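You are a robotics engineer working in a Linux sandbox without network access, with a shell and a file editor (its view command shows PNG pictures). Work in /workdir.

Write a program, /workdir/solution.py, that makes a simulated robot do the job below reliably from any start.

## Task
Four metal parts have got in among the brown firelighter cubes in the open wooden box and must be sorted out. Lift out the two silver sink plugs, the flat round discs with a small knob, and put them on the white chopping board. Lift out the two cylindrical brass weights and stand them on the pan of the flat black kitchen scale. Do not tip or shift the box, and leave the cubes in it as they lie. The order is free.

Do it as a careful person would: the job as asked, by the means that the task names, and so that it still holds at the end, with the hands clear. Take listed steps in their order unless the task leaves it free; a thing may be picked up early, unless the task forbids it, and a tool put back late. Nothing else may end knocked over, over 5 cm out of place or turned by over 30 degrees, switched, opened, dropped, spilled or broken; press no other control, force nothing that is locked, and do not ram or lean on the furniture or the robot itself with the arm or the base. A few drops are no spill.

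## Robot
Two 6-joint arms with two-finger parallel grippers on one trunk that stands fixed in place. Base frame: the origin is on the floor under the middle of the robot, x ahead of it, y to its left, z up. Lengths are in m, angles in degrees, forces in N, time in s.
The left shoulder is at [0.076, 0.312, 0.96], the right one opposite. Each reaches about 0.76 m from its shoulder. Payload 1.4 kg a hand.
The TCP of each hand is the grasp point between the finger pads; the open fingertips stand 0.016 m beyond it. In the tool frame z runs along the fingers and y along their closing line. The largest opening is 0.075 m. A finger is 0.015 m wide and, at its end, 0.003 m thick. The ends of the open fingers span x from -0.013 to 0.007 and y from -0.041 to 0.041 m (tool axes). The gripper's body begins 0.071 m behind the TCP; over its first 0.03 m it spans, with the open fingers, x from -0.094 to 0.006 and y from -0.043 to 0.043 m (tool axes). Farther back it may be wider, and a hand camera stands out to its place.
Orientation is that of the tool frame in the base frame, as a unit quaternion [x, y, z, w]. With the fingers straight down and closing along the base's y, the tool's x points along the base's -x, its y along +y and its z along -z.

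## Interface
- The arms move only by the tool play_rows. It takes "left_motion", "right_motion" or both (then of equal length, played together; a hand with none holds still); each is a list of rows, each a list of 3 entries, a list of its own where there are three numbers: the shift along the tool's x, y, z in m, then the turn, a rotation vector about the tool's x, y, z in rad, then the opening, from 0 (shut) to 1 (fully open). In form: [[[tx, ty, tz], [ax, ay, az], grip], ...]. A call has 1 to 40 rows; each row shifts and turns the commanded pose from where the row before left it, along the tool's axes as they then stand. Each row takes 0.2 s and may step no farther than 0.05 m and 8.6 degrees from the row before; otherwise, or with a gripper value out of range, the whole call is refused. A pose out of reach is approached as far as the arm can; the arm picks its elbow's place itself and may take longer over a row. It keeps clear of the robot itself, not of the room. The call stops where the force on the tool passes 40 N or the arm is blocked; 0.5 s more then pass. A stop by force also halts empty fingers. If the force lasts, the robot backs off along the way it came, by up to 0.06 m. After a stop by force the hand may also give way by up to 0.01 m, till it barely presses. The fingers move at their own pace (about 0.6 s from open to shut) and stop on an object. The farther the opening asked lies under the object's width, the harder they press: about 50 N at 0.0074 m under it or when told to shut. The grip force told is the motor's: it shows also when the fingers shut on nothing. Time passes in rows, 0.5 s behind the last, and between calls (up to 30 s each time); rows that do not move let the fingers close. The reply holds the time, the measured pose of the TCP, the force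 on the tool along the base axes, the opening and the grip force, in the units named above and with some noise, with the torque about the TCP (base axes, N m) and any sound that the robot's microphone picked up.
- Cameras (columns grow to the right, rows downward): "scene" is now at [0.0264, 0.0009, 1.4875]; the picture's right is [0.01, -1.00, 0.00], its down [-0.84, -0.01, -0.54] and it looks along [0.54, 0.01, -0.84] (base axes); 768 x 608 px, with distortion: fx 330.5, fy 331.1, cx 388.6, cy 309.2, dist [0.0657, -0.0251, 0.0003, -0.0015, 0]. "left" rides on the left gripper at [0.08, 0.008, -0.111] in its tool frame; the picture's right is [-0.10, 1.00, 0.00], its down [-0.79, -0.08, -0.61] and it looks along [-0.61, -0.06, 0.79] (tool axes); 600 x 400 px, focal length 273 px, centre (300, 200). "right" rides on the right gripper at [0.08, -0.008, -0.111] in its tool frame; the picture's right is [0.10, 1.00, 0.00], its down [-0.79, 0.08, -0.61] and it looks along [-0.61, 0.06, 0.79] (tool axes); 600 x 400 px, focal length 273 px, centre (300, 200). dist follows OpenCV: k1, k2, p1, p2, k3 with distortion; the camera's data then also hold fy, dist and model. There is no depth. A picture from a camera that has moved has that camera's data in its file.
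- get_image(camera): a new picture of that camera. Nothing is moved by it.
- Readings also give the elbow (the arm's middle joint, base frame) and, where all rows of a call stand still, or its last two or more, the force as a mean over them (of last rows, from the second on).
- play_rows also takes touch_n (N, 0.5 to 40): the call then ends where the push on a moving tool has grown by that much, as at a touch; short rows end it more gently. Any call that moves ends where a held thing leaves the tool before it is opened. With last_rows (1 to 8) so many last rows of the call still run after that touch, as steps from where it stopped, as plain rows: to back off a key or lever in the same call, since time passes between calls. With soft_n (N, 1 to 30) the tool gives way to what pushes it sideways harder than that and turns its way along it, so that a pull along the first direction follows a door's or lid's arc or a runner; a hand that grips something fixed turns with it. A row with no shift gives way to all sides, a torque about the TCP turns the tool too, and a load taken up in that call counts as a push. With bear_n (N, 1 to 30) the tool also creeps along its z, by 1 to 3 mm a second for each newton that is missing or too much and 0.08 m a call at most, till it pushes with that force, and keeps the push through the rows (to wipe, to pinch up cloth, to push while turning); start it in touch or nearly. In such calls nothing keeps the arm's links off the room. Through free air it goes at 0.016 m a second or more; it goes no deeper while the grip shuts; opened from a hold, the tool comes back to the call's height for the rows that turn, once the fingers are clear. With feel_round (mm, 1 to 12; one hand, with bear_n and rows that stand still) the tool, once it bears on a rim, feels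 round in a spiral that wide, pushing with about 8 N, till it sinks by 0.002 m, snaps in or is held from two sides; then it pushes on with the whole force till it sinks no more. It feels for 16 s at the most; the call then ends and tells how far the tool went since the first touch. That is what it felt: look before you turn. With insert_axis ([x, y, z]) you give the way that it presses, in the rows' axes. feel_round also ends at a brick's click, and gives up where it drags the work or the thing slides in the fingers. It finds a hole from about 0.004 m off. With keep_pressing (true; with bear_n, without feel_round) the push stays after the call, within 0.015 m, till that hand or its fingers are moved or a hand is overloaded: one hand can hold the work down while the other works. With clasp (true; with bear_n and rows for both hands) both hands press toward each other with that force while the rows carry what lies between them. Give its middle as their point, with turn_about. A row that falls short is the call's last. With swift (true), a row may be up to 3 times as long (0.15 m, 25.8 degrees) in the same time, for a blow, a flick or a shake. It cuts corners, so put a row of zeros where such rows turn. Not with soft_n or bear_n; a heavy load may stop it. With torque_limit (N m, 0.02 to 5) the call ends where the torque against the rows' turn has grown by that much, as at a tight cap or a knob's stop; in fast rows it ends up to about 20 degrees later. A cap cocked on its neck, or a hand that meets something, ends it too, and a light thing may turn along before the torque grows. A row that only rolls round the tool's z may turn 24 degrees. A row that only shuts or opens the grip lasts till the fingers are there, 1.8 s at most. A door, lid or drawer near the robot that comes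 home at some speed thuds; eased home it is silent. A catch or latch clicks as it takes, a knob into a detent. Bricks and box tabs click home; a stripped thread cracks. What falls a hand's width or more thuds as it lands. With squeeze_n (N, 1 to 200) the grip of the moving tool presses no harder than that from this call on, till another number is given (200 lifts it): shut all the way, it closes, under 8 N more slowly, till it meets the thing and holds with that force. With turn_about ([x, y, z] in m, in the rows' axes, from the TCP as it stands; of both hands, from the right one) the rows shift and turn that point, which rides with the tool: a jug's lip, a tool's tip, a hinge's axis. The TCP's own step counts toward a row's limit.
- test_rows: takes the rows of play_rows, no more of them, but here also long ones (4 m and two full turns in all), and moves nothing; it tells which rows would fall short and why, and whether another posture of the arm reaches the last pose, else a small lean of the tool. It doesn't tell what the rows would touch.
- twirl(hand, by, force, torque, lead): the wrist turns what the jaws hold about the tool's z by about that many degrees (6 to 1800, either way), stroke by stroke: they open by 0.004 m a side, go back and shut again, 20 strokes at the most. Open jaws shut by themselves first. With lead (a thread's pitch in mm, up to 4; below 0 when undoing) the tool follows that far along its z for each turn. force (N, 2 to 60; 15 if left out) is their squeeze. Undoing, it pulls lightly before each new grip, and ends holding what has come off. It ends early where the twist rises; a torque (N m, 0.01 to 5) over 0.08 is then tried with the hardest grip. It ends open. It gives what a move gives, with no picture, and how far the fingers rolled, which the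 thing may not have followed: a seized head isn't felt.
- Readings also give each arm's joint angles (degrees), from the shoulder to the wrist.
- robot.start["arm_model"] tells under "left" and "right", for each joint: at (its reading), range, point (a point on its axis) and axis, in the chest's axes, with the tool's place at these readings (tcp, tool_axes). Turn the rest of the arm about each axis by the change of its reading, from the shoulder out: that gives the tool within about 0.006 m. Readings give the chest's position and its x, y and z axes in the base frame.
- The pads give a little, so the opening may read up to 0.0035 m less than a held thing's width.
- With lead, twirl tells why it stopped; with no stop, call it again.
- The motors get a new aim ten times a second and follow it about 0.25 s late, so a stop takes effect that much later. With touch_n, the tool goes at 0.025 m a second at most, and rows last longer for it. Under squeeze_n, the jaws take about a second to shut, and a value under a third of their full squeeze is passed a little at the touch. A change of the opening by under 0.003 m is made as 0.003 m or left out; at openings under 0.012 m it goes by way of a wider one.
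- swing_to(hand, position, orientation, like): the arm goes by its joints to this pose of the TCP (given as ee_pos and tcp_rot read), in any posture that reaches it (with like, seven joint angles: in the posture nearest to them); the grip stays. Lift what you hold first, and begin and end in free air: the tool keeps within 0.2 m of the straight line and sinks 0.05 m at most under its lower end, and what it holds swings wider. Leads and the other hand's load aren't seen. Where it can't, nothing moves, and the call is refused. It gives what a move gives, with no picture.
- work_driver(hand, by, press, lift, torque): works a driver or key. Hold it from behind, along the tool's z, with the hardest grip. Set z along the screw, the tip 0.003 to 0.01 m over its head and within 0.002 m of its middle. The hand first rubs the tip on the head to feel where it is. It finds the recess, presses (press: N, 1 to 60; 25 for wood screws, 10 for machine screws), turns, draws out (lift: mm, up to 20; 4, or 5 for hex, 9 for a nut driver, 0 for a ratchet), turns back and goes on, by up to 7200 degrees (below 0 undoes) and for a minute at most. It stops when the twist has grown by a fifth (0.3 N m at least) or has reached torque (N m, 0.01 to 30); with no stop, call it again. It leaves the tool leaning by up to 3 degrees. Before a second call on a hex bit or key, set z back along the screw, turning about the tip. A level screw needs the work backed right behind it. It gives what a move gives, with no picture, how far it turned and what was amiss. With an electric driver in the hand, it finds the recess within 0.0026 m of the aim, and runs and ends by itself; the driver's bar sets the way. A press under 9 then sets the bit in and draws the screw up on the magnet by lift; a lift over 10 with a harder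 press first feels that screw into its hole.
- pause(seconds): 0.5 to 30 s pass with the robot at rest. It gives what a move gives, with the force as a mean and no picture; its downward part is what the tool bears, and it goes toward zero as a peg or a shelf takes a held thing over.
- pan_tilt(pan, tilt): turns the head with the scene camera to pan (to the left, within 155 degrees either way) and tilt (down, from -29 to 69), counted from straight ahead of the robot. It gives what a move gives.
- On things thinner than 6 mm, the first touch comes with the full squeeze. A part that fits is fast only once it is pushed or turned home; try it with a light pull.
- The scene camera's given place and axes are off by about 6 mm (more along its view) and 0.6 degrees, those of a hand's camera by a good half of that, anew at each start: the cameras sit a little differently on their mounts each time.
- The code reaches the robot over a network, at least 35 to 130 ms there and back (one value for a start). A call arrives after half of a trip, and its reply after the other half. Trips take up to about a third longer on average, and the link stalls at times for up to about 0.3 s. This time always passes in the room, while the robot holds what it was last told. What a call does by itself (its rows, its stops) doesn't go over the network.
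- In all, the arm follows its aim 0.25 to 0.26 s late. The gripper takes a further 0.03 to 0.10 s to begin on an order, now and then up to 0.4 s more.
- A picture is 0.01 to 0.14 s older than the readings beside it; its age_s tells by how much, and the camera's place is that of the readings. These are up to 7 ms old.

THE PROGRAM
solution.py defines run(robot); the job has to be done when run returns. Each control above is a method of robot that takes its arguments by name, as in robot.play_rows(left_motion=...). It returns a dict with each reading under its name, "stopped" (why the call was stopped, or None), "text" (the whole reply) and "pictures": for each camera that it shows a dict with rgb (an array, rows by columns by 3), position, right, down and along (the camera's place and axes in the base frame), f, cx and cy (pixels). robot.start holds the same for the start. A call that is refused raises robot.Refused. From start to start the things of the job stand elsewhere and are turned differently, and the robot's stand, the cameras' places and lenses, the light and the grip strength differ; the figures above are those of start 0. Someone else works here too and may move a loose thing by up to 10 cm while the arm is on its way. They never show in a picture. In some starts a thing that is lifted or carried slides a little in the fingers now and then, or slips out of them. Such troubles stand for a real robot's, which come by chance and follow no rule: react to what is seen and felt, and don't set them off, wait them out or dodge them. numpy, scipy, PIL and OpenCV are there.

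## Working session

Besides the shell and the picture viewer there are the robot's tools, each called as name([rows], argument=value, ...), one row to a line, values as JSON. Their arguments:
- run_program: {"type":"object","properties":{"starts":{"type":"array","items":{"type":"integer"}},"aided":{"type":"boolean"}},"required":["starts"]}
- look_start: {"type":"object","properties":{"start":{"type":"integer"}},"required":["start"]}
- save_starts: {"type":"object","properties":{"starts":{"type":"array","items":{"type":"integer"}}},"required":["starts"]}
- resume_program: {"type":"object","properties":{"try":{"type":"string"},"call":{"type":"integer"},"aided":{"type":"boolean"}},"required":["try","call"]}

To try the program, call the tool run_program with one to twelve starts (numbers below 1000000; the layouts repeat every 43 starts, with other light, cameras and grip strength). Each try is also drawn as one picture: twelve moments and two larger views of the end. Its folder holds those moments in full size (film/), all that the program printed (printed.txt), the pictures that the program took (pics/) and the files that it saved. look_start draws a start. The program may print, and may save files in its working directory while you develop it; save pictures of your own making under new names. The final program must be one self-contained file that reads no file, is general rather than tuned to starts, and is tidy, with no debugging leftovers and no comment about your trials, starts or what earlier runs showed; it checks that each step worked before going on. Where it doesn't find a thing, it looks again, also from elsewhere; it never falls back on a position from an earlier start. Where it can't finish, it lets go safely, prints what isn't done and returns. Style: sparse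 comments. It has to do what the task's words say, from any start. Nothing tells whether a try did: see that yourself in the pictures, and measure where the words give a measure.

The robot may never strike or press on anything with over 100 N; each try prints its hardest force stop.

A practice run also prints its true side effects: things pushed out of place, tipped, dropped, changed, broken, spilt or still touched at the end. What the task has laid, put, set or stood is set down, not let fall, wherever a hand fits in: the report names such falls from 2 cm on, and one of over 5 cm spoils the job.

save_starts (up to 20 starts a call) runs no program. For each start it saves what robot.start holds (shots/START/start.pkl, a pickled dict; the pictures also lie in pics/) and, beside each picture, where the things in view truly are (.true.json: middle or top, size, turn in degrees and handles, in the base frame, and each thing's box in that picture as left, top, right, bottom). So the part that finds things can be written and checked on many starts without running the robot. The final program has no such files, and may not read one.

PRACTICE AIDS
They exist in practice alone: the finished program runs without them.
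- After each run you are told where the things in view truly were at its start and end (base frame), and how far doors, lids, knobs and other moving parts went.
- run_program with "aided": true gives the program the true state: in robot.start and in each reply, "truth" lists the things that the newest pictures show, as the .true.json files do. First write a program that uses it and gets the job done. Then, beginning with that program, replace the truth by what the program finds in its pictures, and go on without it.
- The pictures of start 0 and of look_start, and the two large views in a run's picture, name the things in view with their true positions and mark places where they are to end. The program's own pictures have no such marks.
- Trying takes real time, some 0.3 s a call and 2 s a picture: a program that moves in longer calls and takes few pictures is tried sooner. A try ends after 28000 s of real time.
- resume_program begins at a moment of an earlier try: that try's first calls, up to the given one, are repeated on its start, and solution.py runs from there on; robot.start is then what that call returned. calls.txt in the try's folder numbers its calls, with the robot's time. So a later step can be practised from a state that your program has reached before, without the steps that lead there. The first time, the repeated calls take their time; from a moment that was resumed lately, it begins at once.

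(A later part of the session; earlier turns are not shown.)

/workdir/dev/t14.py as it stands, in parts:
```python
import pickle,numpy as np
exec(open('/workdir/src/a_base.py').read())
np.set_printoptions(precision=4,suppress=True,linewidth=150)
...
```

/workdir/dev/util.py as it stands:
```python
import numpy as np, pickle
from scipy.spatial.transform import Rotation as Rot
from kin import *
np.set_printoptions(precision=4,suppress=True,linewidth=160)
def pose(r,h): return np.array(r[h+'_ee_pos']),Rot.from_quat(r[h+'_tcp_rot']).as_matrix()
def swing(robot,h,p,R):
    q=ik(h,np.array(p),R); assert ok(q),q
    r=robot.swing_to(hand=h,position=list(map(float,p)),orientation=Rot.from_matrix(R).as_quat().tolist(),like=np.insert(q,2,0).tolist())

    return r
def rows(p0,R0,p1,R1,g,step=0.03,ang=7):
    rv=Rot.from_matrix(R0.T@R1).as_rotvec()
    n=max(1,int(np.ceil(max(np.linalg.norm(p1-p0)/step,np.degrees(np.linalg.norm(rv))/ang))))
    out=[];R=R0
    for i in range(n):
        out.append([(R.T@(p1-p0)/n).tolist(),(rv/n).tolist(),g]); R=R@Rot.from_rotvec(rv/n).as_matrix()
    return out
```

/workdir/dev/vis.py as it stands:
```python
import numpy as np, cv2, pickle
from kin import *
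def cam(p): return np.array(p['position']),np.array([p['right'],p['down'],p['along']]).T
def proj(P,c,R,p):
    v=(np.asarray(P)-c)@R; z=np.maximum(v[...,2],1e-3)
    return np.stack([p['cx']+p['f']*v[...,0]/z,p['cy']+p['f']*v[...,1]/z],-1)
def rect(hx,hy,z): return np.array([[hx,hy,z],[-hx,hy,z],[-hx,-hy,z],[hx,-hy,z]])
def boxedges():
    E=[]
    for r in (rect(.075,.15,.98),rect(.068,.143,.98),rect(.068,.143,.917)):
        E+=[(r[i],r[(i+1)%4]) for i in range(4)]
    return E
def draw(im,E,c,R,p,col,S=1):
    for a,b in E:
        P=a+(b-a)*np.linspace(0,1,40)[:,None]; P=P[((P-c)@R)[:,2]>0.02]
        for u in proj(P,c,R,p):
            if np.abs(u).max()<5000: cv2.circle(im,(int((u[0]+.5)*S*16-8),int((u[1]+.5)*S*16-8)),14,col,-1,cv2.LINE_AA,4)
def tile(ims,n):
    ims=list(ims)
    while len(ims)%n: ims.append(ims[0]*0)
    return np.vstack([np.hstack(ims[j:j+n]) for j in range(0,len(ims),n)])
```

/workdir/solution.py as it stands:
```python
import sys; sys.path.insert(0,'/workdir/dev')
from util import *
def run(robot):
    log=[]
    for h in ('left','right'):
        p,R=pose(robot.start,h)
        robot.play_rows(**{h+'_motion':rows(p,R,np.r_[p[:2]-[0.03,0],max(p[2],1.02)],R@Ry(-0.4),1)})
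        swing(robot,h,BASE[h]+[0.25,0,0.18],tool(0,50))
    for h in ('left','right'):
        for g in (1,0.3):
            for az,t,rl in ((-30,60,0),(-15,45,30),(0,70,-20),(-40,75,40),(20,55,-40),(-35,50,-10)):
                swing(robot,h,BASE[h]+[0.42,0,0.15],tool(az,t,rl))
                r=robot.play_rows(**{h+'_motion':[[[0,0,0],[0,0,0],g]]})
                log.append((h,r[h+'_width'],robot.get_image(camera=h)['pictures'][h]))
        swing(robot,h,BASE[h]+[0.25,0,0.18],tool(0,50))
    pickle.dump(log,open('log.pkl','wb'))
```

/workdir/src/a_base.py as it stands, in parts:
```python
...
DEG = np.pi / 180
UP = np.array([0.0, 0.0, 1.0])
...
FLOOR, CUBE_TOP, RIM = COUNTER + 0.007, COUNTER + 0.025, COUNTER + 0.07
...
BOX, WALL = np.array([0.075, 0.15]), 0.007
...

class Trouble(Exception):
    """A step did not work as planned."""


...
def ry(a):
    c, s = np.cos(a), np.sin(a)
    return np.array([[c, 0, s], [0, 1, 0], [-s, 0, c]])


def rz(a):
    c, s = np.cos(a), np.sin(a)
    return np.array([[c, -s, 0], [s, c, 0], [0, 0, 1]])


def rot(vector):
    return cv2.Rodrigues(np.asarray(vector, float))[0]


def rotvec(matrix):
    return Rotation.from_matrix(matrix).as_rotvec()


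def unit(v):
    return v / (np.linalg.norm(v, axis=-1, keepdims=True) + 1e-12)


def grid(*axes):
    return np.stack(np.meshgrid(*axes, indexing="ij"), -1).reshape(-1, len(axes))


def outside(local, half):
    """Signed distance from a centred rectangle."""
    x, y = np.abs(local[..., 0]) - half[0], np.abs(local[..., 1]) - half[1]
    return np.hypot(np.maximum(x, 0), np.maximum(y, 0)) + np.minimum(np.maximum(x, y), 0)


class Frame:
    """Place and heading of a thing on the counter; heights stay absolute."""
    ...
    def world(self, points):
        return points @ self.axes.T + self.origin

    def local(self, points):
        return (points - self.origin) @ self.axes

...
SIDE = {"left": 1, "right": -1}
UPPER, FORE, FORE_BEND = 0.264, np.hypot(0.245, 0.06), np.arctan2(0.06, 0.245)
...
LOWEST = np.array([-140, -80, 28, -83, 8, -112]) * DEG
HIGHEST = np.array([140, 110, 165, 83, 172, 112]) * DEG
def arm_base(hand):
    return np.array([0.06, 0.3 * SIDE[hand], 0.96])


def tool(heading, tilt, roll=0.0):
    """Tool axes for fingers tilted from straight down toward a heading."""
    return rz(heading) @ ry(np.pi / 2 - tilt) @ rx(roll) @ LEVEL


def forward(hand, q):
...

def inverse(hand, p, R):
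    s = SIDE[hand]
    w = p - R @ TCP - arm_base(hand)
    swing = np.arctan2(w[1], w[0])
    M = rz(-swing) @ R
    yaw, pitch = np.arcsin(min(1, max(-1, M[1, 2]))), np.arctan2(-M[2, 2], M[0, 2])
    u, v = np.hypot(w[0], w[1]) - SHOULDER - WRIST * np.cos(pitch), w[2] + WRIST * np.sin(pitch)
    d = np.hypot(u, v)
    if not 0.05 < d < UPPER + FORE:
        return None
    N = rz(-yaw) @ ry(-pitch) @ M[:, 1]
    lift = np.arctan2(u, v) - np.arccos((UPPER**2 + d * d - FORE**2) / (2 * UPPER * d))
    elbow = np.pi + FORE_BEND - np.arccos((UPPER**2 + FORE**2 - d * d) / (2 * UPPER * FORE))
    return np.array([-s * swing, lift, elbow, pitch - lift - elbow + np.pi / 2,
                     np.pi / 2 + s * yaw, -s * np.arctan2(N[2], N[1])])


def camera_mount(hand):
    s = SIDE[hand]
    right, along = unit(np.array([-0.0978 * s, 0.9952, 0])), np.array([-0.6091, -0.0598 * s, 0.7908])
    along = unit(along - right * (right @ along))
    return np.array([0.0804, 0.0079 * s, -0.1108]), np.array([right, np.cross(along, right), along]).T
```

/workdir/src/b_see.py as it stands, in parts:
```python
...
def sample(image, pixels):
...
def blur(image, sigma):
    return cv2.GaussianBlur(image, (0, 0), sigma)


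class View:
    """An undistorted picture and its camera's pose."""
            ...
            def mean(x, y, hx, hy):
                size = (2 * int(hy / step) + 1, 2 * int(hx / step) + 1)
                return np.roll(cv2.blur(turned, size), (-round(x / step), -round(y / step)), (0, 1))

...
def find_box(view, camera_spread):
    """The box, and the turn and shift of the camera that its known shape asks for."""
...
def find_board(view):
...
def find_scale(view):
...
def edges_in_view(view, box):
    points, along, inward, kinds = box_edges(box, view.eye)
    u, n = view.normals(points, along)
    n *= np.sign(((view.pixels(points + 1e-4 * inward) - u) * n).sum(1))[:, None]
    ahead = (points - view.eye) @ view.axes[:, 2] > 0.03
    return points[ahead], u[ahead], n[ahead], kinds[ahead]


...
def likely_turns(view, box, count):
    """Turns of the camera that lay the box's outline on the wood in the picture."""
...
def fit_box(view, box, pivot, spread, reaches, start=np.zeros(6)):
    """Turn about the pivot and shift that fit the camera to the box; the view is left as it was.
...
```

```bash
cd /workdir/src; python - <<'E'
s=open('a_base.py').read()
s=s.replace('''    d = np.hypot(u, v)
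    if not 0.05 < d < UPPER + FORE:
        return None
''','''    d = min(max(np.hypot(u, v), 0.05), UPPER + FORE - 1e-6)
''').replace('def inverse(hand, p, R):\n','def inverse(hand, p, R):\n    """Joint angles for a pose; the elbow comes out straight if it is too far."""\n')
s=s.replace("np.array([0.0804, 0.0079 * s, -0.1108])","np.array([0.0804, 0.0079 * s, -0.1108 - 0.0004 * s])")
s=s.replace('''class Trouble(Exception):''','''@dataclass(frozen=True)
class Kind:
    name: str
    goal: str
    radius: float
    shoulder: float
    knob: float
    knob_low: float
    height: float
    grips: tuple  # height of the pads' middle, width there, cost
    slack: float  # how far it may lean as it is set down


PLUG = Kind("plug", "board", 0.034, 0.008, 0.010, 0.0195, 0.026, ((0.0232, 0.020, 0),), 20 * DEG)
HEAVY = Kind("large weight", "scale", 0.0155, 0.029, 0.0098, 0.0375, 0.045, ((0.025, 0.031, 0),), 12 * DEG)
LIGHT = Kind("small weight", "scale", 0.012, 0.0225, 0.0077, 0.030, 0.036, ((0.0195, 0.024, 0),), 12 * DEG)


@dataclass(eq=False)
class Part:
    kind: Kind
    foot: np.ndarray = None


class Trouble(Exception):''')
open('a_base.py','w').write(s)
E
cat > c_parts.py <<'E'
# ---------------------------------------------------------------- fingers and parts

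FINGER_OUTLINE = np.array([[7.5, 41.2, 11], [7.5, 42, 1], [7.5, 44.3, -9], [7.5, 50, -25.5], [7.5, 59, -45.7],
                           [0.5, 37.5, 13], [-5.5, 37.5, 10], [-11, 37.5, 5.8], [-26, 37.5, -15]]) / 1000
FINGER_HULL = np.array([[7, -3, 20], [7, 8, 20], [-12, -3, 20], [-12, 8, 20],
                        [8, 36, -60], [8, -3, -60], [-80, -4, -60], [-80, 36, -60]]) / 1000
HAND_FOCAL, HAND_CENTRE, WIDEST = 272.9, np.array([300.0, 200.0]), 0.075


def hand_pixels(hand, points):
    eye, axes = camera_mount(hand)
    v = (points - eye) @ axes
    return HAND_CENTRE + HAND_FOCAL * v[..., :2] / np.maximum(v[..., 2:], 1e-3)


def free_of_fingers(hand, width):
    free = np.zeros((400, 600), np.float32)
    free[2:275, 2:-2] = 1
    for s in (-1, 1):
        u = hand_pixels(hand, (FINGER_HULL + [0, width / 2, 0]) * [1, s, 1])
        cv2.fillConvexPoly(free, cv2.convexHull(u.round().astype(np.int32)), 0)
    return free


def fit_mount(hand, views):
    """How far the camera sits from its given place, from the outline of the open fingers."""
    slopes = []
    for view in views:
        grey = np.sqrt(blur(view.rgb.mean(2), 0.8) + 5)
        slopes.append(np.dstack([cv2.Sobel(grey, -1, 1, 0), cv2.Sobel(grey, -1, 0, 1)]) / 8)
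    pieces = []
    for s in (-1, 1):
        for i in (0, 1, 2, 3, 5, 6, 7):
            a, b = FINGER_OUTLINE[i:i + 2] * [1, s, 1]
            t = hand_pixels(hand, b) - hand_pixels(hand, a)
            n = max(3, int(np.linalg.norm(t) / 3))
            outward = unit(np.array([t[1], -t[0]])) * np.sign(t[1]) * s * (1 if i < 4 else -1)
            rises = [slope @ outward.astype(np.float32) for slope in slopes]
            response = np.mean([np.tanh(np.maximum(r, -0.4 * r) / 0.8) for r in rises], 0)
            pieces.append((a + (b - a) * ((np.arange(n) + 0.5) / n)[:, None], response))
    shift = np.zeros(3)
    for span, n in (((0.009, 0.009, 0.024), 19), ((0.001, 0.001, 0.003), 9)):
        shifts = shift + grid(*[np.linspace(-a, a, n) for a in span]) @ camera_mount(hand)[1].T
        value = sum(sample(r, hand_pixels(hand, p - shifts[:, None])).sum(1) for p, r in pieces)
        shift = shifts[value.argmax()]
    print("mount", hand, (shift * 1000).round(1), round(value.max() / sum(len(p) for p, _ in pieces), 2))  # DEV
    return shift


def in_sight(box, eye, points):
    """Whether the box's walls leave the points open to the eye."""
    eye, points = box.local(eye), box.local(points)
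    rise = np.maximum(eye[..., 2:] - points[..., 2:], 1e-6)
    at_rim = points + (eye - points) * np.clip((RIM - points[..., 2:]) / rise, 0, 1)
    inside = outside(points, BOX) < 0
    clear = np.all([outside(points + (at_rim - points) * t, BOX) > 0 for t in (0.33, 0.67, 1)], 0)
    return np.where(inside, outside(at_rim, BOX - WALL) < 0, clear)


E
cat > d_arm.py <<'E'
# ---------------------------------------------------------------- arms

PAD = np.array([0.0, 0.0, 0.006])
PLAY = 0.014
AIRBORNE = RIM + 0.018


def hand_shape(hand, width):
    """Points on the gripper and its camera, in tool axes."""
    z = np.arange(0.016, -0.072, -0.004)
    thick = np.interp(-z, [-0.016, 0, 0.01, 0.025, 0.046, 0.06], [0.003, 0.0045, 0.007, 0.0125, 0.0215, 0.026])
    top = np.interp(-z, [-0.016, -0.005, 0.015, 0.03, 0.06], [0.003, -0.012, -0.026, -0.043, -0.07])
    fingers = [np.c_[x + 0 * z, s * (width / 2 + y) + 0 * z, z]
               for s in (-1, 1) for x, y in ((0.007, 0), (0.007, thick), (top, 0.002))]
    eye, axes = camera_mount(hand)
    body = grid([0.006, -0.094], np.linspace(-0.05, 0.05, 5), [-0.071, -0.101])
    stalk = grid(np.arange(-0.01, 0.08, 0.008), eye[1] + np.array([-0.008, 0.008]), [-0.107, -0.125])
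    side = np.array([-0.0145, 0, 0.0145])
    return np.vstack(fingers + [body, stalk, eye + (grid(side, side, side[::2]) - [0, 0, 0.012]) @ axes.T])


def placed(pose, points):
    return pose[0] + points @ pose[1].T


class Arm:
    """One arm. Poses are true ones; the gap to the readings is learnt from views of the box."""

    PRIOR = np.array([1.6 * DEG] * 6 + [1.0 * DEG] * 3 + [0.006] * 3 + [0.007] * 3)
    DRIFT = np.array([0.0] * 6 + [0.2 * DEG] * 3 + [0.001] * 3 + [0.0] * 3)

    def __init__(self, robot, hand):
        self.robot, self.hand = robot, hand
        self.errors, self.spread = np.zeros(15), np.diag(self.PRIOR**2)
        self.camera_shift, self.finger_views = np.zeros(3), []
        self.grip, self.load, self.held = 1.0, np.zeros((0, 3)), None
        self.sag, self.twist = np.zeros(3), np.zeros(3)
        self.take_in(robot.start)
        self.command = self.reading

    def take_in(self, reply):
        self.reading = (np.array(reply[self.hand + "_ee_pos"]),
                        Rotation.from_quat(reply[self.hand + "_tcp_rot"]).as_matrix())
        self.width = reply[self.hand + "_width"]

    def pose_at(self, q, errors=None):
        e = self.errors if errors is None else errors
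        p, R = forward(self.hand, q + e[:6])
        true = R @ rot(e[6:9])
        return p + R @ e[9:12] + e[12:] - true @ self.camera_shift, true

    def joints_for(self, pose):
        e = self.errors
        R = pose[1] @ rot(e[6:9]).T
        p = pose[0] + pose[1] @ self.camera_shift - R @ e[9:12] - e[12:]
        q = inverse(self.hand, p, R)
        return q - e[:6] if q[2] > FORE_BEND + DEG else q

    def reaches(self, pose):
        q = self.joints_for(pose)
        return bool(np.all((q > LOWEST) & (q < HIGHEST)))

    @property
    def pose(self):
        return self.pose_at(inverse(self.hand, *self.reading))

    def shape(self):
        return np.vstack([hand_shape(self.hand, self.width), self.load])

    def run_rows(self, rows):
        for first in range(0, len(rows), 40):
            reply = self.robot.play_rows(**{self.hand + "_motion": rows[first:first + 40]})
            self.take_in(reply)
            if reply["stopped"]:
                self.command = self.reading[0] + self.sag, rot(self.twist) @ self.reading[1]
                raise Trouble(f"the {self.hand} arm stopped: {reply['stopped']}")
            if self.held and abs(self.width - self.held) > 0.004:
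                raise Trouble("the part has slipped")

    def steer(self, readings, step):
        """Commands poses, given as they should read, allowing for the arm's give."""
        rows = []
        for p, R in readings:
            q = inverse(self.hand, p + self.sag, rot(self.twist) @ R)
            q[2] = max(q[2], FORE_BEND + 5 * DEG)
            (p0, R0), (p1, R1) = self.command, forward(self.hand, q.clip(-np.inf, HIGHEST + 4 * DEG))
            turn = rotvec(R0.T @ R1)
            n = int(max(np.linalg.norm(p1 - p0) / step, np.linalg.norm(turn) / (7 * DEG))) + 1
            rows += [[((R0 @ rot(turn * i / n)).T @ (p1 - p0) / n).tolist(), (turn / n).tolist(), self.grip]
                     for i in range(n)]
            self.command = p1, R1
        self.run_rows(rows)

    def step_to(self, pose, step=0.008):
        """One move; what the arm misses it by is made up in the next."""
        aim = forward(self.hand, self.joints_for(pose))
        self.steer([aim], step)
        miss = aim[0] - self.reading[0]
        self.sag = np.clip(self.sag + miss, -0.03, 0.035)
        self.twist = np.clip(self.twist + 0.6 * rotvec(aim[1] @ self.reading[1].T), -4 * DEG, 4 * DEG)
        return miss

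    def travel(self, pose, step=0.04):
        """Goes by the joints, with everything kept above the box."""
        start, end, shape = inverse(self.hand, *self.reading), self.joints_for(pose), self.shape()
        n = int(max(np.abs(end - start).max() / (6 * DEG), np.linalg.norm(pose[0] - self.pose[0]) / step)) + 1
        way = []
        for t in np.arange(1, n + 1) / n:
            q = start + t * (end - start)
            while t < 1 and placed(self.pose_at(q), shape)[:, 2].min() < AIRBORNE:
                q[1] -= 0.3 * DEG
            way.append(forward(self.hand, q))
        self.sag, self.twist = np.array([0, 0, max(self.sag[2], 0.005)]), np.zeros(3)
        self.steer(way, 0.045)

    def set_width(self, width):
        self.grip = min(1.0, width / WIDEST)
        self.run_rows([[[0, 0, 0], [0, 0, 0], self.grip]])

    def unfold(self):
        p, R = self.reading
        self.steer([(np.array([p[0] - 0.03, p[1], max(p[2], AIRBORNE + 0.03)]), R @ ry(-0.4))], 0.03)
        self.park()

    def park(self):
        heading = 30 * DEG * SIDE[self.hand]
        self.travel((arm_base(self.hand) + rz(heading) @ [0.26, 0, 0.16], tool(heading, 45 * DEG)))

    def snap(self):
        """A picture, posed as well as is known, and the joint angles that go with it."""
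        view = View(self.robot.get_image(camera=self.hand)["pictures"][self.hand])
        view.free = free_of_fingers(self.hand, self.width)
        eye, axes = camera_mount(self.hand)
        R = view.axes @ axes.T
        q = inverse(self.hand, view.eye - R @ eye, R)
        if self.width > WIDEST - 0.001 and len(self.finger_views) < 4:
            self.finger_views.append(view)
            self.camera_shift = fit_mount(self.hand, self.finger_views)
        self.pose_view(view, q)
        return view, q

    def pose_view(self, view, q):
        (p, R), (eye, axes) = self.pose_at(q), camera_mount(self.hand)
        view.eye, view.axes = p + R @ (eye + self.camera_shift), R @ axes

    def look(self, box):
        """Takes a picture of the box and learns from it; None if the box does not fit."""
        view, q = self.snap()
        p, R = self.pose_at(q)
        J = np.array([np.r_[rotvec(R1 @ R.T), p1 - p] / 1e-5
                      for p1, R1 in (self.pose_at(q, self.errors + 1e-5 * e) for e in np.eye(15))]).T
        spread = self.spread + np.diag(self.DRIFT**2)
        expected = J @ spread @ J.T
        fits = [fit_box(view, box, p, expected, (10, 6, 4, 3, 3))]
        if fits[0][2] < 0.85:
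            for turn in likely_turns(view, box, 3):
                start = np.r_[turn, (view.eye - p) - rot(turn) @ (view.eye - p)]
                fits.append(fit_box(view, box, p, expected, (14, 10, 6, 4, 3, 3), start))
        x, information, share, count = max(fits, key=lambda fit: fit[3])
        surprise = np.sqrt(x @ np.linalg.solve(expected, x))
        print("look", self.hand, len(fits), round(share, 2), count, round(surprise, 1), (x[:3] / DEG).round(1), (x[3:] * 1000).round(1))  # DEV
        LOG.append(dict(hand=self.hand, q=q, view=view, box=box, share=share, width=self.width))  # DEV
        if share < 0.6 or count < 40 or surprise > 9:
            return None
        gain = spread @ J.T @ np.linalg.inv(expected)
        left_over = np.linalg.inv(information + np.linalg.inv(expected))
        self.errors = self.errors + gain @ x
        self.spread = spread - gain @ (expected - left_over) @ gain.T
        self.pose_view(view, q)
        return view

    def lookout(self, box, points, weights, turn=0):
        """The pose from which the camera best sees the points and the box, and how well it sees each."""
        rng = np.random.default_rng(turn)
        free = cv2.erode(free_of_fingers(self.hand, WIDEST), np.ones((31, 31), np.uint8))
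        shape, base, (eye, _) = hand_shape(self.hand, WIDEST), arm_base(self.hand), camera_mount(self.hand)
        outline = grid([-1, 0, 1], [-1, -0.5, 0, 0.5, 1])
        outline = outline[np.abs(outline).max(1) == 1] * BOX
        rim = box.world(np.c_[outline, np.full(len(outline), RIM)])
        middle = weights @ points / weights.sum()
        bearing = np.arctan2(*(middle - base)[1::-1])
        best = (-np.inf, None, None)
        for swing, back, z, yaw, tilt, roll in rng.uniform([-25, 0.0, 1.03, -45, 10, -105],
                                                           [25, 0.25, 1.19, 45, 75, 105], (5000, 6)):
            radius = min(np.linalg.norm((middle - base)[:2]), 0.7) - back
            p = np.r_[(base + rz(bearing + swing * DEG)[:, 0] * radius)[:2], z]
            R = tool(bearing + (swing + yaw) * DEG, tilt * DEG, roll * DEG)
            if not self.reaches((p, R)) or placed((p, R), shape)[:, 2].min() < AIRBORNE + 0.02:
                continue
            shown = sample(free, hand_pixels(self.hand, (np.vstack([points, rim]) - p) @ R))
            rays = p + R @ eye - points
            distance = np.linalg.norm(rays, axis=1)
            sight = shown[:len(points)] * in_sight(box, p + R @ eye, points) * np.minimum(1, 0.19 / distance)
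            value = weights @ sight / weights.sum() + 0.8 * min(shown[len(points):].mean(), 0.85) - abs(roll) / 700
            if value > best[0]:
                best = (value, (p, R), sight)
        return best[1:]


E
cat > e_job0.py <<'E'
LOG = []
def run(robot):
    import pickle, time
    arms = [Arm(robot, h) for h in SIDE]
    for a in arms: a.unfold()
    robot.pan_tilt(pan=-3, tilt=48)
    r = robot.get_image(camera="scene"); v = View(r["pictures"]["scene"])
    box, x = find_box(v, np.diag([0.6 * DEG] * 3 + [0.007] * 3) ** 2)
    v.axes = rot(x[:3]) @ v.axes; v.eye = v.eye + x[3:]
    board, scale = find_board(v), find_scale(v)
    pts = box.world(grid(np.linspace(-.04, .04, 3), np.linspace(-.11, .11, 7), [FLOOR + .003, FLOOR + .025]))
    for a in arms:
        w = np.ones(len(pts))
        for k in range(4):
            t0 = time.process_time()
            pose, sight = a.lookout(box, pts, w, k); w *= 1 - 0.8 * sight
            print(sight.mean().round(2), round(time.process_time() - t0, 1))
            a.travel(pose); a.look(box)
        a.park()
    out = [dict(l, view=dict(rgb=l['view'].rgb.astype(np.uint8), eye=l['view'].eye, axes=l['view'].axes), box=(box.origin, box.yaw)) for l in LOG]
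    pickle.dump(dict(looks=out, scene=r, arms=[(a.errors, a.camera_shift) for a in arms]), open('log.pkl', 'wb'))
E
cat a_base.py b_see.py c_parts.py d_arm.py e_job0.py > ../solution.py; cd ..; python -c "import solution"
```

```text
(no output)
```

run_program(starts=[0,9,25], aided=true)

```text
start 0: the program ran to its end; ended at 41 s after 24 calls; force stops 0; side effects: none; picture: runs/011_start0/film.png
truly, at the start (base frame, m): plug middle [0.47, 0.264, 0.93], turned 90.0 degrees; chopping board top [0.675, -0.149, 0.919], turned 90.0 degrees; plug middle [0.51, 0.068, 0.93], turned 90.0 degrees; two hundred gram weight middle [0.49, 0.136, 0.94], turned 90.0 degrees; kitchen scale pan top [0.68, 0.148, 0.928], turned 180.0 degrees; hundred gram weight middle [0.49, 0.196, 0.935], turned 90.0 degrees; firelighter cube middle [0.535, 0.266, 0.926], turned 90.0 degrees; kindling box middle [0.49, 0.166, 0.945], turned -180.0 degrees; chopping board middle [0.675, -0.149, 0.914], turned 87.0 degrees; firelighter cube middle [0.535, 0.196, 0.926], turned 90.0 degrees
truly, at the end (base frame, m): plug middle [0.47, 0.264, 0.93], turned 90.0 degrees; chopping board top [0.675, -0.149, 0.919], turned 90.0 degrees; plug middle [0.51, 0.068, 0.93], turned 90.0 degrees; two hundred gram weight middle [0.49, 0.136, 0.94], turned 90.0 degrees; kitchen scale pan top [0.68, 0.148, 0.928], turned 180.0 degrees; hundred gram weight middle [0.49, 0.196, 0.935], turned 90.0 degrees; firelighter cube middle [0.535, 0.266, 0.926], turned 90.0 degrees; kindling box middle [0.49, 0.166, 0.945], turned -180.0 degrees; firelighter cube middle [0.445, 0.136, 0.926], turned 90.0 degrees; firelighter cube middle [0.535, 0.196, 0.926], turned 90.0 degrees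; kitchen scale tare button middle [0.625, 0.252, 0.929], slid to -0.0 (shut 0.0, open 0.002)
truly, parts that move: kitchen scale tare button slides from 0 (shut) to 2 (open) mm: -0 at the start, -0 to -0 on the way, -0 at the end; island chest top drawer slides from 0 (shut) to 440 (open) mm: 0 at the start, 0 to 0 on the way, 0 at the end; island chest second drawer slides from 0 (shut) to 440 (open) mm: 0 at the start, 0 to 0 on the way, 0 at the end
box 1.63 0.99
board 1.55
scale 2.63
0.51 0.7
mount left [-1.4  1.9 -0. ] 0.66
look left 1 0.96 207 2.1 [ 0.3  0.9 -3.7] [-1.6  7.3 -3.9]
0.49 0.7
mount left [-2.   2.1  1.1] 0.73
look left 1 0.89 181 1.5 [-0.2  0.1 -0.2] [-1.7 -2.4 -0.1]
0.48 0.7
mount left [-2.   1.8  1.1] 0.64
look left 1 0.91 179 0.8 [-0.   0.2 -0.1] [-0.3  0.6 -0.1]
0.49 0.7
mount left [-2.   2.1  1.1] 0.67
look left 1 0.98 195 1.7 [ 0.1 -0.6  0.4] [-0.4 -2.1  1.6]
0.49 0.6
mount right [ 6.1  2.2 -7.5] 0.79
look right 4 0.98 213 2.7 [ 1.6 -3.7  0.3] [-21.3   7.8  10.9]
0.46 0.5
mount right [ 6.1  2.2 -8. ] 0.79
look right 4 0.28 69 4.7 [ 0.4 -0.1 -0.2] [13.   2.5  3.5]
0.5 0.6
mount right [ 6.1  2.2 -8. ] 0.8
look right 4 0.56 135 4.9 [-0.3 -0.1  0.2] [-10.7  -7.   -6.7]
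0.46 0.6
mount right [ 6.1  2.2 -8. ] 0.8
look right 1 0.97 225 1.6 [ 0.7 -0.   0.2] [ 0.5  1.3 -1.7]

start 9: the program ran to its end; ended at 45 s after 24 calls; force stops 0; side effects: none; picture: runs/011_start9/film.png
truly, at the start (base frame, m): plug middle [0.519, 0.028, 0.93], turned 90.0 degrees; chopping board top [0.724, -0.385, 0.919], turned 90.0 degrees; plug middle [0.559, -0.168, 0.93], turned 90.0 degrees; two hundred gram weight middle [0.539, -0.1, 0.94], turned 90.0 degrees; kitchen scale pan top [0.729, -0.088, 0.928], turned -180.0 degrees; hundred gram weight middle [0.539, -0.04, 0.935], turned 90.0 degrees; firelighter cube middle [0.584, 0.03, 0.926], turned 90.0 degrees; kindling box middle [0.539, -0.07, 0.945], turned -180.0 degrees
truly, at the end (base frame, m): plug middle [0.519, 0.028, 0.93], turned 90.0 degrees; chopping board top [0.724, -0.385, 0.919], turned 90.0 degrees; plug middle [0.559, -0.168, 0.93], turned 90.0 degrees; two hundred gram weight middle [0.539, -0.1, 0.94], turned 90.0 degrees; kitchen scale pan top [0.729, -0.088, 0.928], turned -180.0 degrees; hundred gram weight middle [0.539, -0.04, 0.935], turned 90.0 degrees; firelighter cube middle [0.494, -0.1, 0.926], turned 90.0 degrees
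truly, parts that move: kitchen scale tare button slides from 0 (shut) to 2 (open) mm: -0 at the start, -0 to -0 on the way, -0 at the end; island chest top drawer slides from 0 (shut) to 440 (open) mm: 0 at the start, 0 to 0 on the way, 0 at the end
box 1.62 0.96
board 2.12
scale 2.38
0.42 0.6
mount left [-4.3 -0.9 -0.9] 0.69
look left 1 0.96 208 1.4 [1.5 0.3 1.5] [ 1.3 -4.6  0.9]
0.5 0.6
mount left [-4.5 -0.9 -1.1] 0.7
look left 1 1.0 211 1.2 [-0.2 -0.1  0.1] [ 2.  -1.3 -1.1]
0.43 0.6
mount left [-4.3 -0.9 -0.9] 0.68
look left 1 0.95 208 0.9 [ 0.1 -0.   0.2] [ 1.9  2.1 -1. ]
0.41 0.6
mount left [-4.3 -0.9 -0.9] 0.69
look left 1 0.98 238 2.0 [-0.2  0.2 -0.3] [-2.3 -2.  -0.5]
0.47 0.7
mount right [ 2.3 -0.5  2.7] 0.8
look right 4 1.0 220 2.0 [-1.   4.3 -2.4] [  8.   -4.6 -14.3]
0.43 0.7
mount right [ 2.3 -0.5  2.7] 0.77
look right 4 0.73 170 1.4 [0.2 0.5 0.4] [1.4 2.6 1.4]
0.5 0.7
mount right [ 2.3 -0.5  2.7] 0.76
look right 1 0.97 171 3.1 [-0.3 -0.  -0.1] [ 2.9 -5.4 -2.4]
0.61 0.7
mount right [ 2.3 -0.5  2.7] 0.73
look right 1 0.97 208 1.9 [-0.1 -0.  -0.1] [-1.4 -2.5 -0.9]

start 25: the program ran to its end; ended at 47 s after 24 calls; force stops 0; side effects: none; picture: runs/011_start25/film.png
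truly, at the start (base frame, m): plug middle [0.661, 0.138, 0.93], turned 45.0 degrees; chopping board top [0.505, -0.28, 0.919], turned -135.0 degrees; plug middle [0.551, -0.029, 0.93], turned 45.0 degrees; two hundred gram weight middle [0.585, 0.033, 0.94], turned 45.0 degrees; kitchen scale pan top [0.728, -0.093, 0.928], turned 135.0 degrees; hundred gram weight middle [0.627, 0.076, 0.935], turned 45.0 degrees; chopping board middle [0.505, -0.28, 0.914], turned -138.0 degrees; firelighter cube middle [0.553, 0.065, 0.926], turned 45.0 degrees; kindling box middle [0.606, 0.054, 0.945], turned 135.0 degrees; island chest top drawer middle [0.561, -0.16, 0.785], slid to 0.0 (shut 0.0, open 0.44); firelighter cube middle [0.659, 0.044, 0.926], turned 45.0 degrees; firelighter cube middle [0.709, 0.093, 0.926], turned 45.0 degrees; island chest second drawer middle [0.561, -0.16, 0.655], slid to 0.0 (shut 0.0, open 0.44)
truly, at the end (base frame, m): plug middle [0.661, 0.138, 0.93], turned 45.0 degrees; chopping board top [0.505, -0.28, 0.919], turned -135.0 degrees; plug middle [0.551, -0.029, 0.93], turned 45.0 degrees; two hundred gram weight middle [0.585, 0.033, 0.94], turned 45.0 degrees; kitchen scale pan top [0.728, -0.093, 0.928], turned 135.0 degrees; hundred gram weight middle [0.627, 0.076, 0.935], turned 45.0 degrees; chopping board middle [0.505, -0.28, 0.914], turned -138.0 degrees
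truly, parts that move: island chest top drawer slides from 0 (shut) to 440 (open) mm: 0 at the start, 0 to 0 on the way, 0 at the end; island chest second drawer slides from 0 (shut) to 440 (open) mm: 0 at the start, 0 to 0 on the way, 0 at the end; kitchen scale tare button slides from 0 (shut) to 2 (open) mm: -0 at the start, -0 to -0 on the way, -0 at the end
box 1.57 0.97
board 1.9
scale 2.35
0.39 0.6
mount left [-3.  -0.3 -2.3] 0.78
look left 1 0.92 171 1.1 [-0.3  1.7  1.4] [-4.5  2.3 -0.8]
0.47 0.6
mount left [-2.8 -0.3 -2.1] 0.79
look left 1 0.98 190 1.0 [ 0.2 -0.4 -0.3] [-0.5  1.7  0.8]
0.49 0.7
mount left [-2.8 -0.3 -2.1] 0.81
look left 1 0.97 187 1.2 [ 0.1  0.1 -0. ] [-0.3  1.3 -0.9]
0.51 0.6
mount left [-2.8 -0.3 -2.1] 0.73
look left 1 0.98 201 1.1 [-0.3  0.3 -0.2] [ 0.4  1.5 -0.5]
0.53 0.5
mount right [ 1.9  0.8 -2. ] 0.74
look right 1 0.96 247 1.3 [-0.2  2.6 -1.9] [-4.5  0.2 -7.9]
0.63 0.5
mount right [ 1.7  0.6 -2.1] 0.67
look right 4 0.82 208 1.0 [-0.4  0.9  0.2] [-2.8  1.9 -1.2]
0.42 0.5
mount right [ 1.9  0.8 -2. ] 0.67
look right 1 0.99 252 1.8 [0.1 0.3 0.2] [-1.   3.1 -0.5]
0.46 0.6
mount right [ 1.9  0.8 -2. ] 0.69
look right 1 0.94 223 2.3 [ 0.  -0.1 -0.1] [ 2.1 -1.8  0.2]
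```

```bash
cd /workdir/dev; cat > lib.py <<'E'
import pickle,sys,glob,time,numpy as np
sys.path.insert(0,'/workdir/dev')
from vis import tile
np.set_printoptions(precision=3,suppress=True,linewidth=160)
LOG=[]
exec(''.join(open(f).read() for f in sorted(glob.glob('/workdir/src/[a-f]_*.py')) if 'job0' not in f))
def mkview(l):
    d=l['view']; v=View(dict(rgb=d['rgb'],position=d['eye'],right=d['axes'][:,0],down=d['axes'][:,1],along=d['axes'][:,2],f=272.9,cx=300,cy=200))
    v.free=free_of_fingers(l['hand'],l['width']); return v,Frame(*l['box'])
def dots(im,u,col):
    for p in u.reshape(-1,2):
        if np.abs(p).max()<3000: cv2.circle(im,(int(p[0]*16),int(p[1]*16)),10,col,-1,cv2.LINE_AA,4)
def save(ims,n,name='a'): cv2.imwrite(f'/workdir/v/{name}.png',tile(ims,n)[:,:,::-1])
E
cat > t15.py <<'E'
from lib import *
L=pickle.load(open('/workdir/runs/011_start0/log.pkl','rb'))['looks']
ims=[]
for l in L:
    v,b=mkview(l); im=v.rgb.astype(np.uint8).copy(); dots(im,edges_in_view(v,b)[1],(0,255,0)); ims.append(im[:290])
save(ims,2)
E
python t15.py
```

```text
(no output)
```

View /workdir/v/a.png

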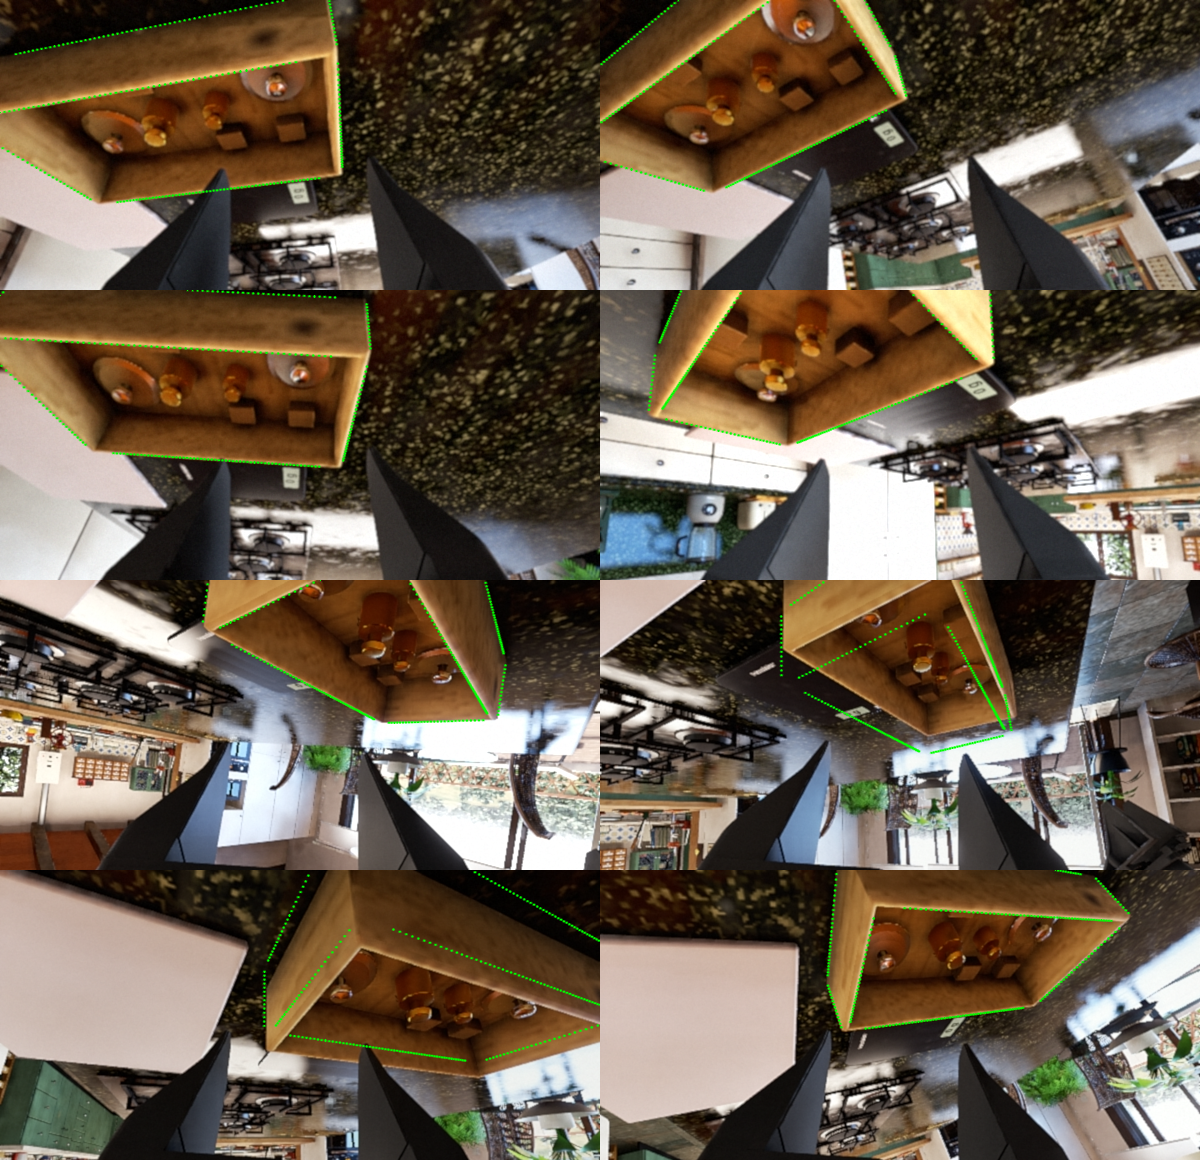

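```bash
cd /workdir/dev; cat > t16.py <<'E'
from lib import *
for run in ('011_start0','011_start9'):
  L=pickle.load(open(f'/workdir/runs/{run}/log.pkl','rb'))['looks']
  for l in L:
    v,b=mkview(l); h=l['hand']; p,R=forward(h,l['q']); eye,ax=camera_mount(h)
    best=None
    rng=np.random.default_rng(0)
    for k in range(25):
        st=rng.normal(size=6)*np.r_[[1.5*DEG]*3,[.01]*3]*(k>0)
        f=fit_box(v,b,p,np.diag([4*DEG]*3+[.02]*3)**2,(20,14,10,6,4,3,3),st)
        if best is None or f[3]>best[3]: best=f
        if f[2]>.93: break
    x=best[0]; Rt=rot(x[:3])@v.axes@ax.T; e=p+rot(x[:3])@(v.eye-p)+x[3:]; pt=e-Rt@eye
    print(h,(l['q']/DEG).round(0),round(best[2],2),k,'rot tool',(rotvec(R.T@Rt)/DEG).round(1),'world',(rotvec(Rt@R.T)/DEG).round(1),'dp',((pt-p)*1000).round(1))
E
python t16.py; cat /workdir/runs/011_start0/calls.txt | cut -c1-150 | tail -14; cat /workdir/runs/011_start0/pics/*right.json | head -c 700
```

```text
left [ 3. 12. 69. 76. 91.  2.] 0.96 0 rot tool [1.4 0.9 3.6] world [ 0.2  0.9 -3.9] dp [-1.1  7.6 -4.5]
left [ -2.  13.  58.  76.  88. -19.] 0.93 0 rot tool [1.9 0.2 3.5] world [ 0.5  0.8 -3.9] dp [-0.6  4.5 -4.7]
left [ 3. 10. 67. 78. 89. 13.] 0.89 24 rot tool [1.  1.6 3.6] world [ 0.3  1.3 -3.9] dp [-2.   8.1 -3.5]
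left [ -9.  12.  77.  57.  59. -31.] 0.99 0 rot tool [ 1.4 -0.1  3. ] world [ 0.7 -0.9 -3.1] dp [-1.4  0.8 -1.6]
right [37. 21. 72. 37. 86. -6.] 0.97 0 rot tool [ 0.8 -3.9 -1.3] world [ 1.6 -3.8  0.4] dp [-21.3   7.9   9.9]
right [ 30.  41.  29.  78.  67. -15.] 0.98 0 rot tool [ 2.3 -6.1 -3.7] world [ 2.8 -6.9  0.3] dp [-16.8   9.5  23.3]
right [36. 36. 47. 65. 95. 19.] 0.98 0 rot tool [-0.2 -1.9 -0.7] world [ 0.4 -1.9  0.6] dp [-24.1   7.7  -2.6]
right [32. 34. 41. 74. 80. 29.] 0.97 0 rot tool [-1.4 -3.5 -1.7] world [ 1.3 -3.8  0.6] dp [-19.8  11.7   8.3]
left [ 19.  11.  87.  28.  59. -39.] 0.95 0 rot tool [-1.1  1.9 -0.3] world [1.5 0.3 1.5] dp [ 1.3 -4.7  1. ]
left [ 21.  28.  56.  56.  59. -29.] 1.0 0 rot tool [-1.3  1.4 -0.4] world [1.6 0.1 1.2] dp [ 3.5 -6.1 -0.8]
left [22. 33. 34. 81. 74. 26.] 0.95 0 rot tool [-1.8  0.2 -0.4] world [1.5 0.5 0.9] dp [10.2 -0.2 -3.1]
left [ 20.  29.  29.  86.  72. -36.] 0.98 0 rot tool [-0.9  1.2 -0.1] world [1.3 0.  0.8] dp [ 1.4 -8.6 -3.1]
right [12. 19. 64. 59. 77. -2.] 0.99 0 rot tool [1.4 3.9 2.9] world [-1.   4.3 -2.4] dp [  7.7  -4.5 -14.1]
right [  0.  12.  74.  45.  64. -41.] 1.0 0 rot tool [-1.6  3.7  3.8] world [ 0.6  5.1 -2.1] dp [  8.7   1.8 -19. ]
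right [   5.   20.   54.   71.   55. -107.] 0.97 0 rot tool [-4.   0.9  4.2] world [-1.3  5.2 -2.3] dp [  7.2  -2.9 -19.1]
right [ 16.  36.  36.  82.  70. -24.] 0.98 0 rot tool [0.1 4.2 3.1] world [-2.1  4.2 -2.2] dp [  3.9  -5.7 -14. ]
11 17.9 s play_rows
12 18.0 s get_image
13 21.0 s play_rows
14 21.1 s get_image
15 24.6 s play_rows
16 29.4 s play_rows
17 29.5 s get_image
18 32.3 s play_rows
19 32.4 s get_image
20 35.2 s play_rows
21 35.2 s get_image
22 37.2 s play_rows
23 37.3 s get_image
24 41.1 s play_rows
{"position": [0.2957, -0.4166, 0.9967], "right": [-0.1041, 0.9946, -0.001], "down": [0.7954, 0.0839, 0.6003], "along": [0.5971, 0.0617, -0.7998], "f": 272.9, "cx": 300.0, "cy": 200.0, "age_s": 0.024}{"position": [0.3761, -0.0798, 1.0751], "right": [-0.7355, 0.6691, -0.1065], "down": [-0.0492, 0.1041, 0.9933], "along": [0.6757, 0.7359, -0.0436], "f": 272.9, "cx": 300.0, "cy": 200.0, "age_s": 0.016}{"position": [0.3946, -0.1247, 1.1156], "right": [-0.8524, 0.505, 0.1356], "down": [0.2397, 0.147, 0.9596], "along": [0.4647, 0.8505, -0.2464], "f": 272.9, "cx": 300.0, "cy": 200.0, "age_s": 0.019}{"position": [0.3521, -0.0542, 1.0845], "right": [-0.3797, 0.924, 0.0461], "down": [0.3353, 0.0911, 0.9
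```

```bash
cd /workdir/src; cat > /tmp/e.py <<'E'
LOG = []
def run(robot):
    import pickle, time
    arms = [Arm(robot, h) for h in SIDE]
    for a in arms: a.unfold()
    robot.pan_tilt(pan=-3, tilt=48)
    r = robot.get_image(camera="scene"); v = View(r["pictures"]["scene"])
    box, x = find_box(v, np.diag([0.6 * DEG] * 3 + [0.007] * 3) ** 2)
    a=arms[1]; out=[]
    def shot(tag):
        view,q=a.snap(); out.append(dict(tag=tag,hand=a.hand,q=q,width=a.width,view=dict(rgb=view.rgb.astype(np.uint8), eye=view.eye, axes=view.axes), box=(box.origin, box.yaw)))
    Q=np.array([[37,21,72,37,86,-6],[30,41,29,78,67,-15],[36,36,47,65,95,19],[32,34,41,74,80,29],[30,41,29,78,67,-15],[37,21,72,37,86,-6],[36,36,47,65,95,19]])*DEG
    for q in Q:
        a.travel(a.pose_at(q)); shot('arrive'); robot.pause(seconds=2); shot('pause')
    for dz in (.02,0,-.02,0):
        p,R=a.pose_at(Q[-1]); a.step_to((p+dz*UP,R)); shot(f'dz {dz}')
    a.park()
    pickle.dump(dict(looks=out), open('log.pkl', 'wb'))
E
cat a_base.py b_see.py c_parts.py d_arm.py /tmp/e.py > ../solution.py; cd ../dev; sed -i "s/for run in .*/for run in sys.argv[1:]:/; s/print(h,/print(l.get('tag'),h,/; s/(l\['q'\]\/DEG).round(0)/(l['q']\/DEG).round(1)/" t16.py
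```

```text
(no output)
```

run_program(starts=[0], aided=true)

```text
start 0: the program ran to its end; ended at 54 s after 43 calls; force stops 0; side effects: none; picture: runs/012_start0/film.png
truly, at the start (base frame, m): plug middle [0.47, 0.264, 0.93], turned 90.0 degrees; chopping board top [0.675, -0.149, 0.919], turned 90.0 degrees; plug middle [0.51, 0.068, 0.93], turned 90.0 degrees; two hundred gram weight middle [0.49, 0.136, 0.94], turned 90.0 degrees; kitchen scale pan top [0.68, 0.148, 0.928], turned 180.0 degrees; hundred gram weight middle [0.49, 0.196, 0.935], turned 90.0 degrees; firelighter cube middle [0.535, 0.266, 0.926], turned 90.0 degrees; kindling box middle [0.49, 0.166, 0.945], turned -180.0 degrees; chopping board middle [0.675, -0.149, 0.914], turned 87.0 degrees; firelighter cube middle [0.535, 0.196, 0.926], turned 90.0 degrees
truly, at the end (base frame, m): plug middle [0.47, 0.264, 0.93], turned 90.0 degrees; chopping board top [0.675, -0.149, 0.919], turned 90.0 degrees; plug middle [0.51, 0.068, 0.93], turned 90.0 degrees; two hundred gram weight middle [0.49, 0.136, 0.94], turned 90.0 degrees; kitchen scale pan top [0.68, 0.148, 0.928], turned 180.0 degrees; hundred gram weight middle [0.49, 0.196, 0.935], turned 90.0 degrees; firelighter cube middle [0.535, 0.266, 0.926], turned 90.0 degrees; kindling box middle [0.49, 0.166, 0.945], turned -180.0 degrees; firelighter cube middle [0.445, 0.136, 0.926], turned 90.0 degrees; firelighter cube middle [0.535, 0.196, 0.926], turned 90.0 degrees; kitchen scale tare button middle [0.625, 0.252, 0.929], slid to -0.0 (shut 0.0, open 0.002)
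truly, parts that move: kitchen scale tare button slides from 0 (shut) to 2 (open) mm: -0 at the start, -0 to -0 on the way, -0 at the end; island chest top drawer slides from 0 (shut) to 440 (open) mm: 0 at the start, 0 to 0 on the way, 0 at the end; island chest second drawer slides from 0 (shut) to 440 (open) mm: 0 at the start, 0 to 0 on the way, 0 at the end
box 1.64 0.99
mount right [ 5.8  2.2 -6.8] 0.76
mount right [ 5.8  2.2 -6.8] 0.76
mount right [ 5.8  2.2 -6.8] 0.78
mount right [ 5.9  2.2 -7.2] 0.78
```

```bash
cd /workdir/dev; python t16.py 012_start0
```

```text
arrive right [37.  20.4 71.6 38.2 86.1 -5.6] 0.96 7 rot tool [ 0.7 -3.9 -1.3] world [ 1.6 -3.8  0.4] dp [-20.9   7.    9.6]
pause right [37.  20.5 71.6 38.2 86.1 -5.6] 0.97 2 rot tool [ 0.7 -3.9 -1.3] world [ 1.6 -3.8  0.4] dp [-20.9   6.9   9.6]
arrive right [ 30.2  45.8  19.   84.3  67.3 -14.6] 0.35 24 rot tool [ 3.  -2.1 -2.4] world [-0.5 -4.4 -0.2] dp [ 3.6 27.9 -4.5]
pause right [ 30.1  46.6  19.1  84.2  67.2 -14.7] 0.9 24 rot tool [ 1.7 -3.1 -2.6] world [ 0.9 -4.2  0.5] dp [-21.2   6.4   4.3]
arrive right [35.8 35.5 46.4 64.9 94.5 18.4] 0.36 24 rot tool [ 1.3  1.3 -1. ] world [-1.9  0.8  0.3] dp [  4.9   0.7 -27.1]
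pause right [35.8 35.2 46.1 65.5 94.6 18.6] 0.94 0 rot tool [-1.1 -3.4 -0.5] world [ 1.7 -3.1  0.6] dp [-19.8   9.8   9.2]
arrive right [32.2 36.4 37.7 76.1 80.2 28.8] 0.98 0 rot tool [-1.5 -3.5 -1.7] world [ 1.4 -3.8  0.7] dp [-19.7  11.    7.8]
pause right [32.2 36.3 37.6 76.1 80.2 28.8] 0.98 0 rot tool [-1.4 -3.5 -1.7] world [ 1.4 -3.8  0.7] dp [-19.7  11.    7.7]
arrive right [ 29.9  43.5  22.   82.   67.1 -14.9] 0.97 2 rot tool [ 1.7 -4.4 -2.9] world [ 2.  -5.1  0.4] dp [-20.9   6.4   9. ]
pause right [ 29.9  43.4  22.9  81.8  67.1 -14.9] 0.97 0 rot tool [ 1.6 -3.3 -2.5] world [ 1.2 -4.2  0.4] dp [-22.4   5.6   4.2]
arrive right [36.8 21.7 71.4 37.9 85.6 -6.3] 0.22 24 rot tool [-4.3  0.9 -5.3] world [-1.6 -0.   6.7] dp [ 2.   4.  -0.9]
pause right [36.8 21.7 71.8 37.9 85.6 -6.3] 0.99 7 rot tool [ 0.8 -3.6 -1.4] world [ 1.4 -3.7  0.4] dp [-21.1   6.8  10.2]
arrive right [36.1 36.  45.  66.5 94.7 18.5] 0.97 0 rot tool [-1.1 -3.6 -0.7] world [ 1.7 -3.3  0.9] dp [-21.2  11.7   8.8]
pause right [36.1 36.  45.  66.5 94.8 18.5] 0.97 0 rot tool [-1.2 -3.5 -0.7] world [ 1.7 -3.3  0.9] dp [-21.3  11.7   8.9]
dz 0.02 right [36.1 40.6 31.1 75.2 94.8 18.6] 0.97 1 rot tool [-1.  -3.7 -0.7] world [ 1.6 -3.4  0.7] dp [-21.5  11.9   7.6]
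dz 0 right [36.1 37.1 47.4 64.7 94.8 18.6] 0.97 0 rot tool [-1.  -3.6 -0.8] world [ 1.6 -3.4  0.8] dp [-20.6  12.3   8.3]
dz -0.02 right [36.1 34.8 53.4 60.5 94.9 19.1] 0.96 0 rot tool [-1.  -3.6 -0.8] world [ 1.5 -3.4  0.9] dp [-20.8  12.4   9. ]
dz 0 right [36.  35.2 48.2 64.1 95.  19.1] 0.95 0 rot tool [-1.2 -3.6 -0.7] world [ 1.7 -3.3  0.8] dp [-20.7  11.8   8.6]
```

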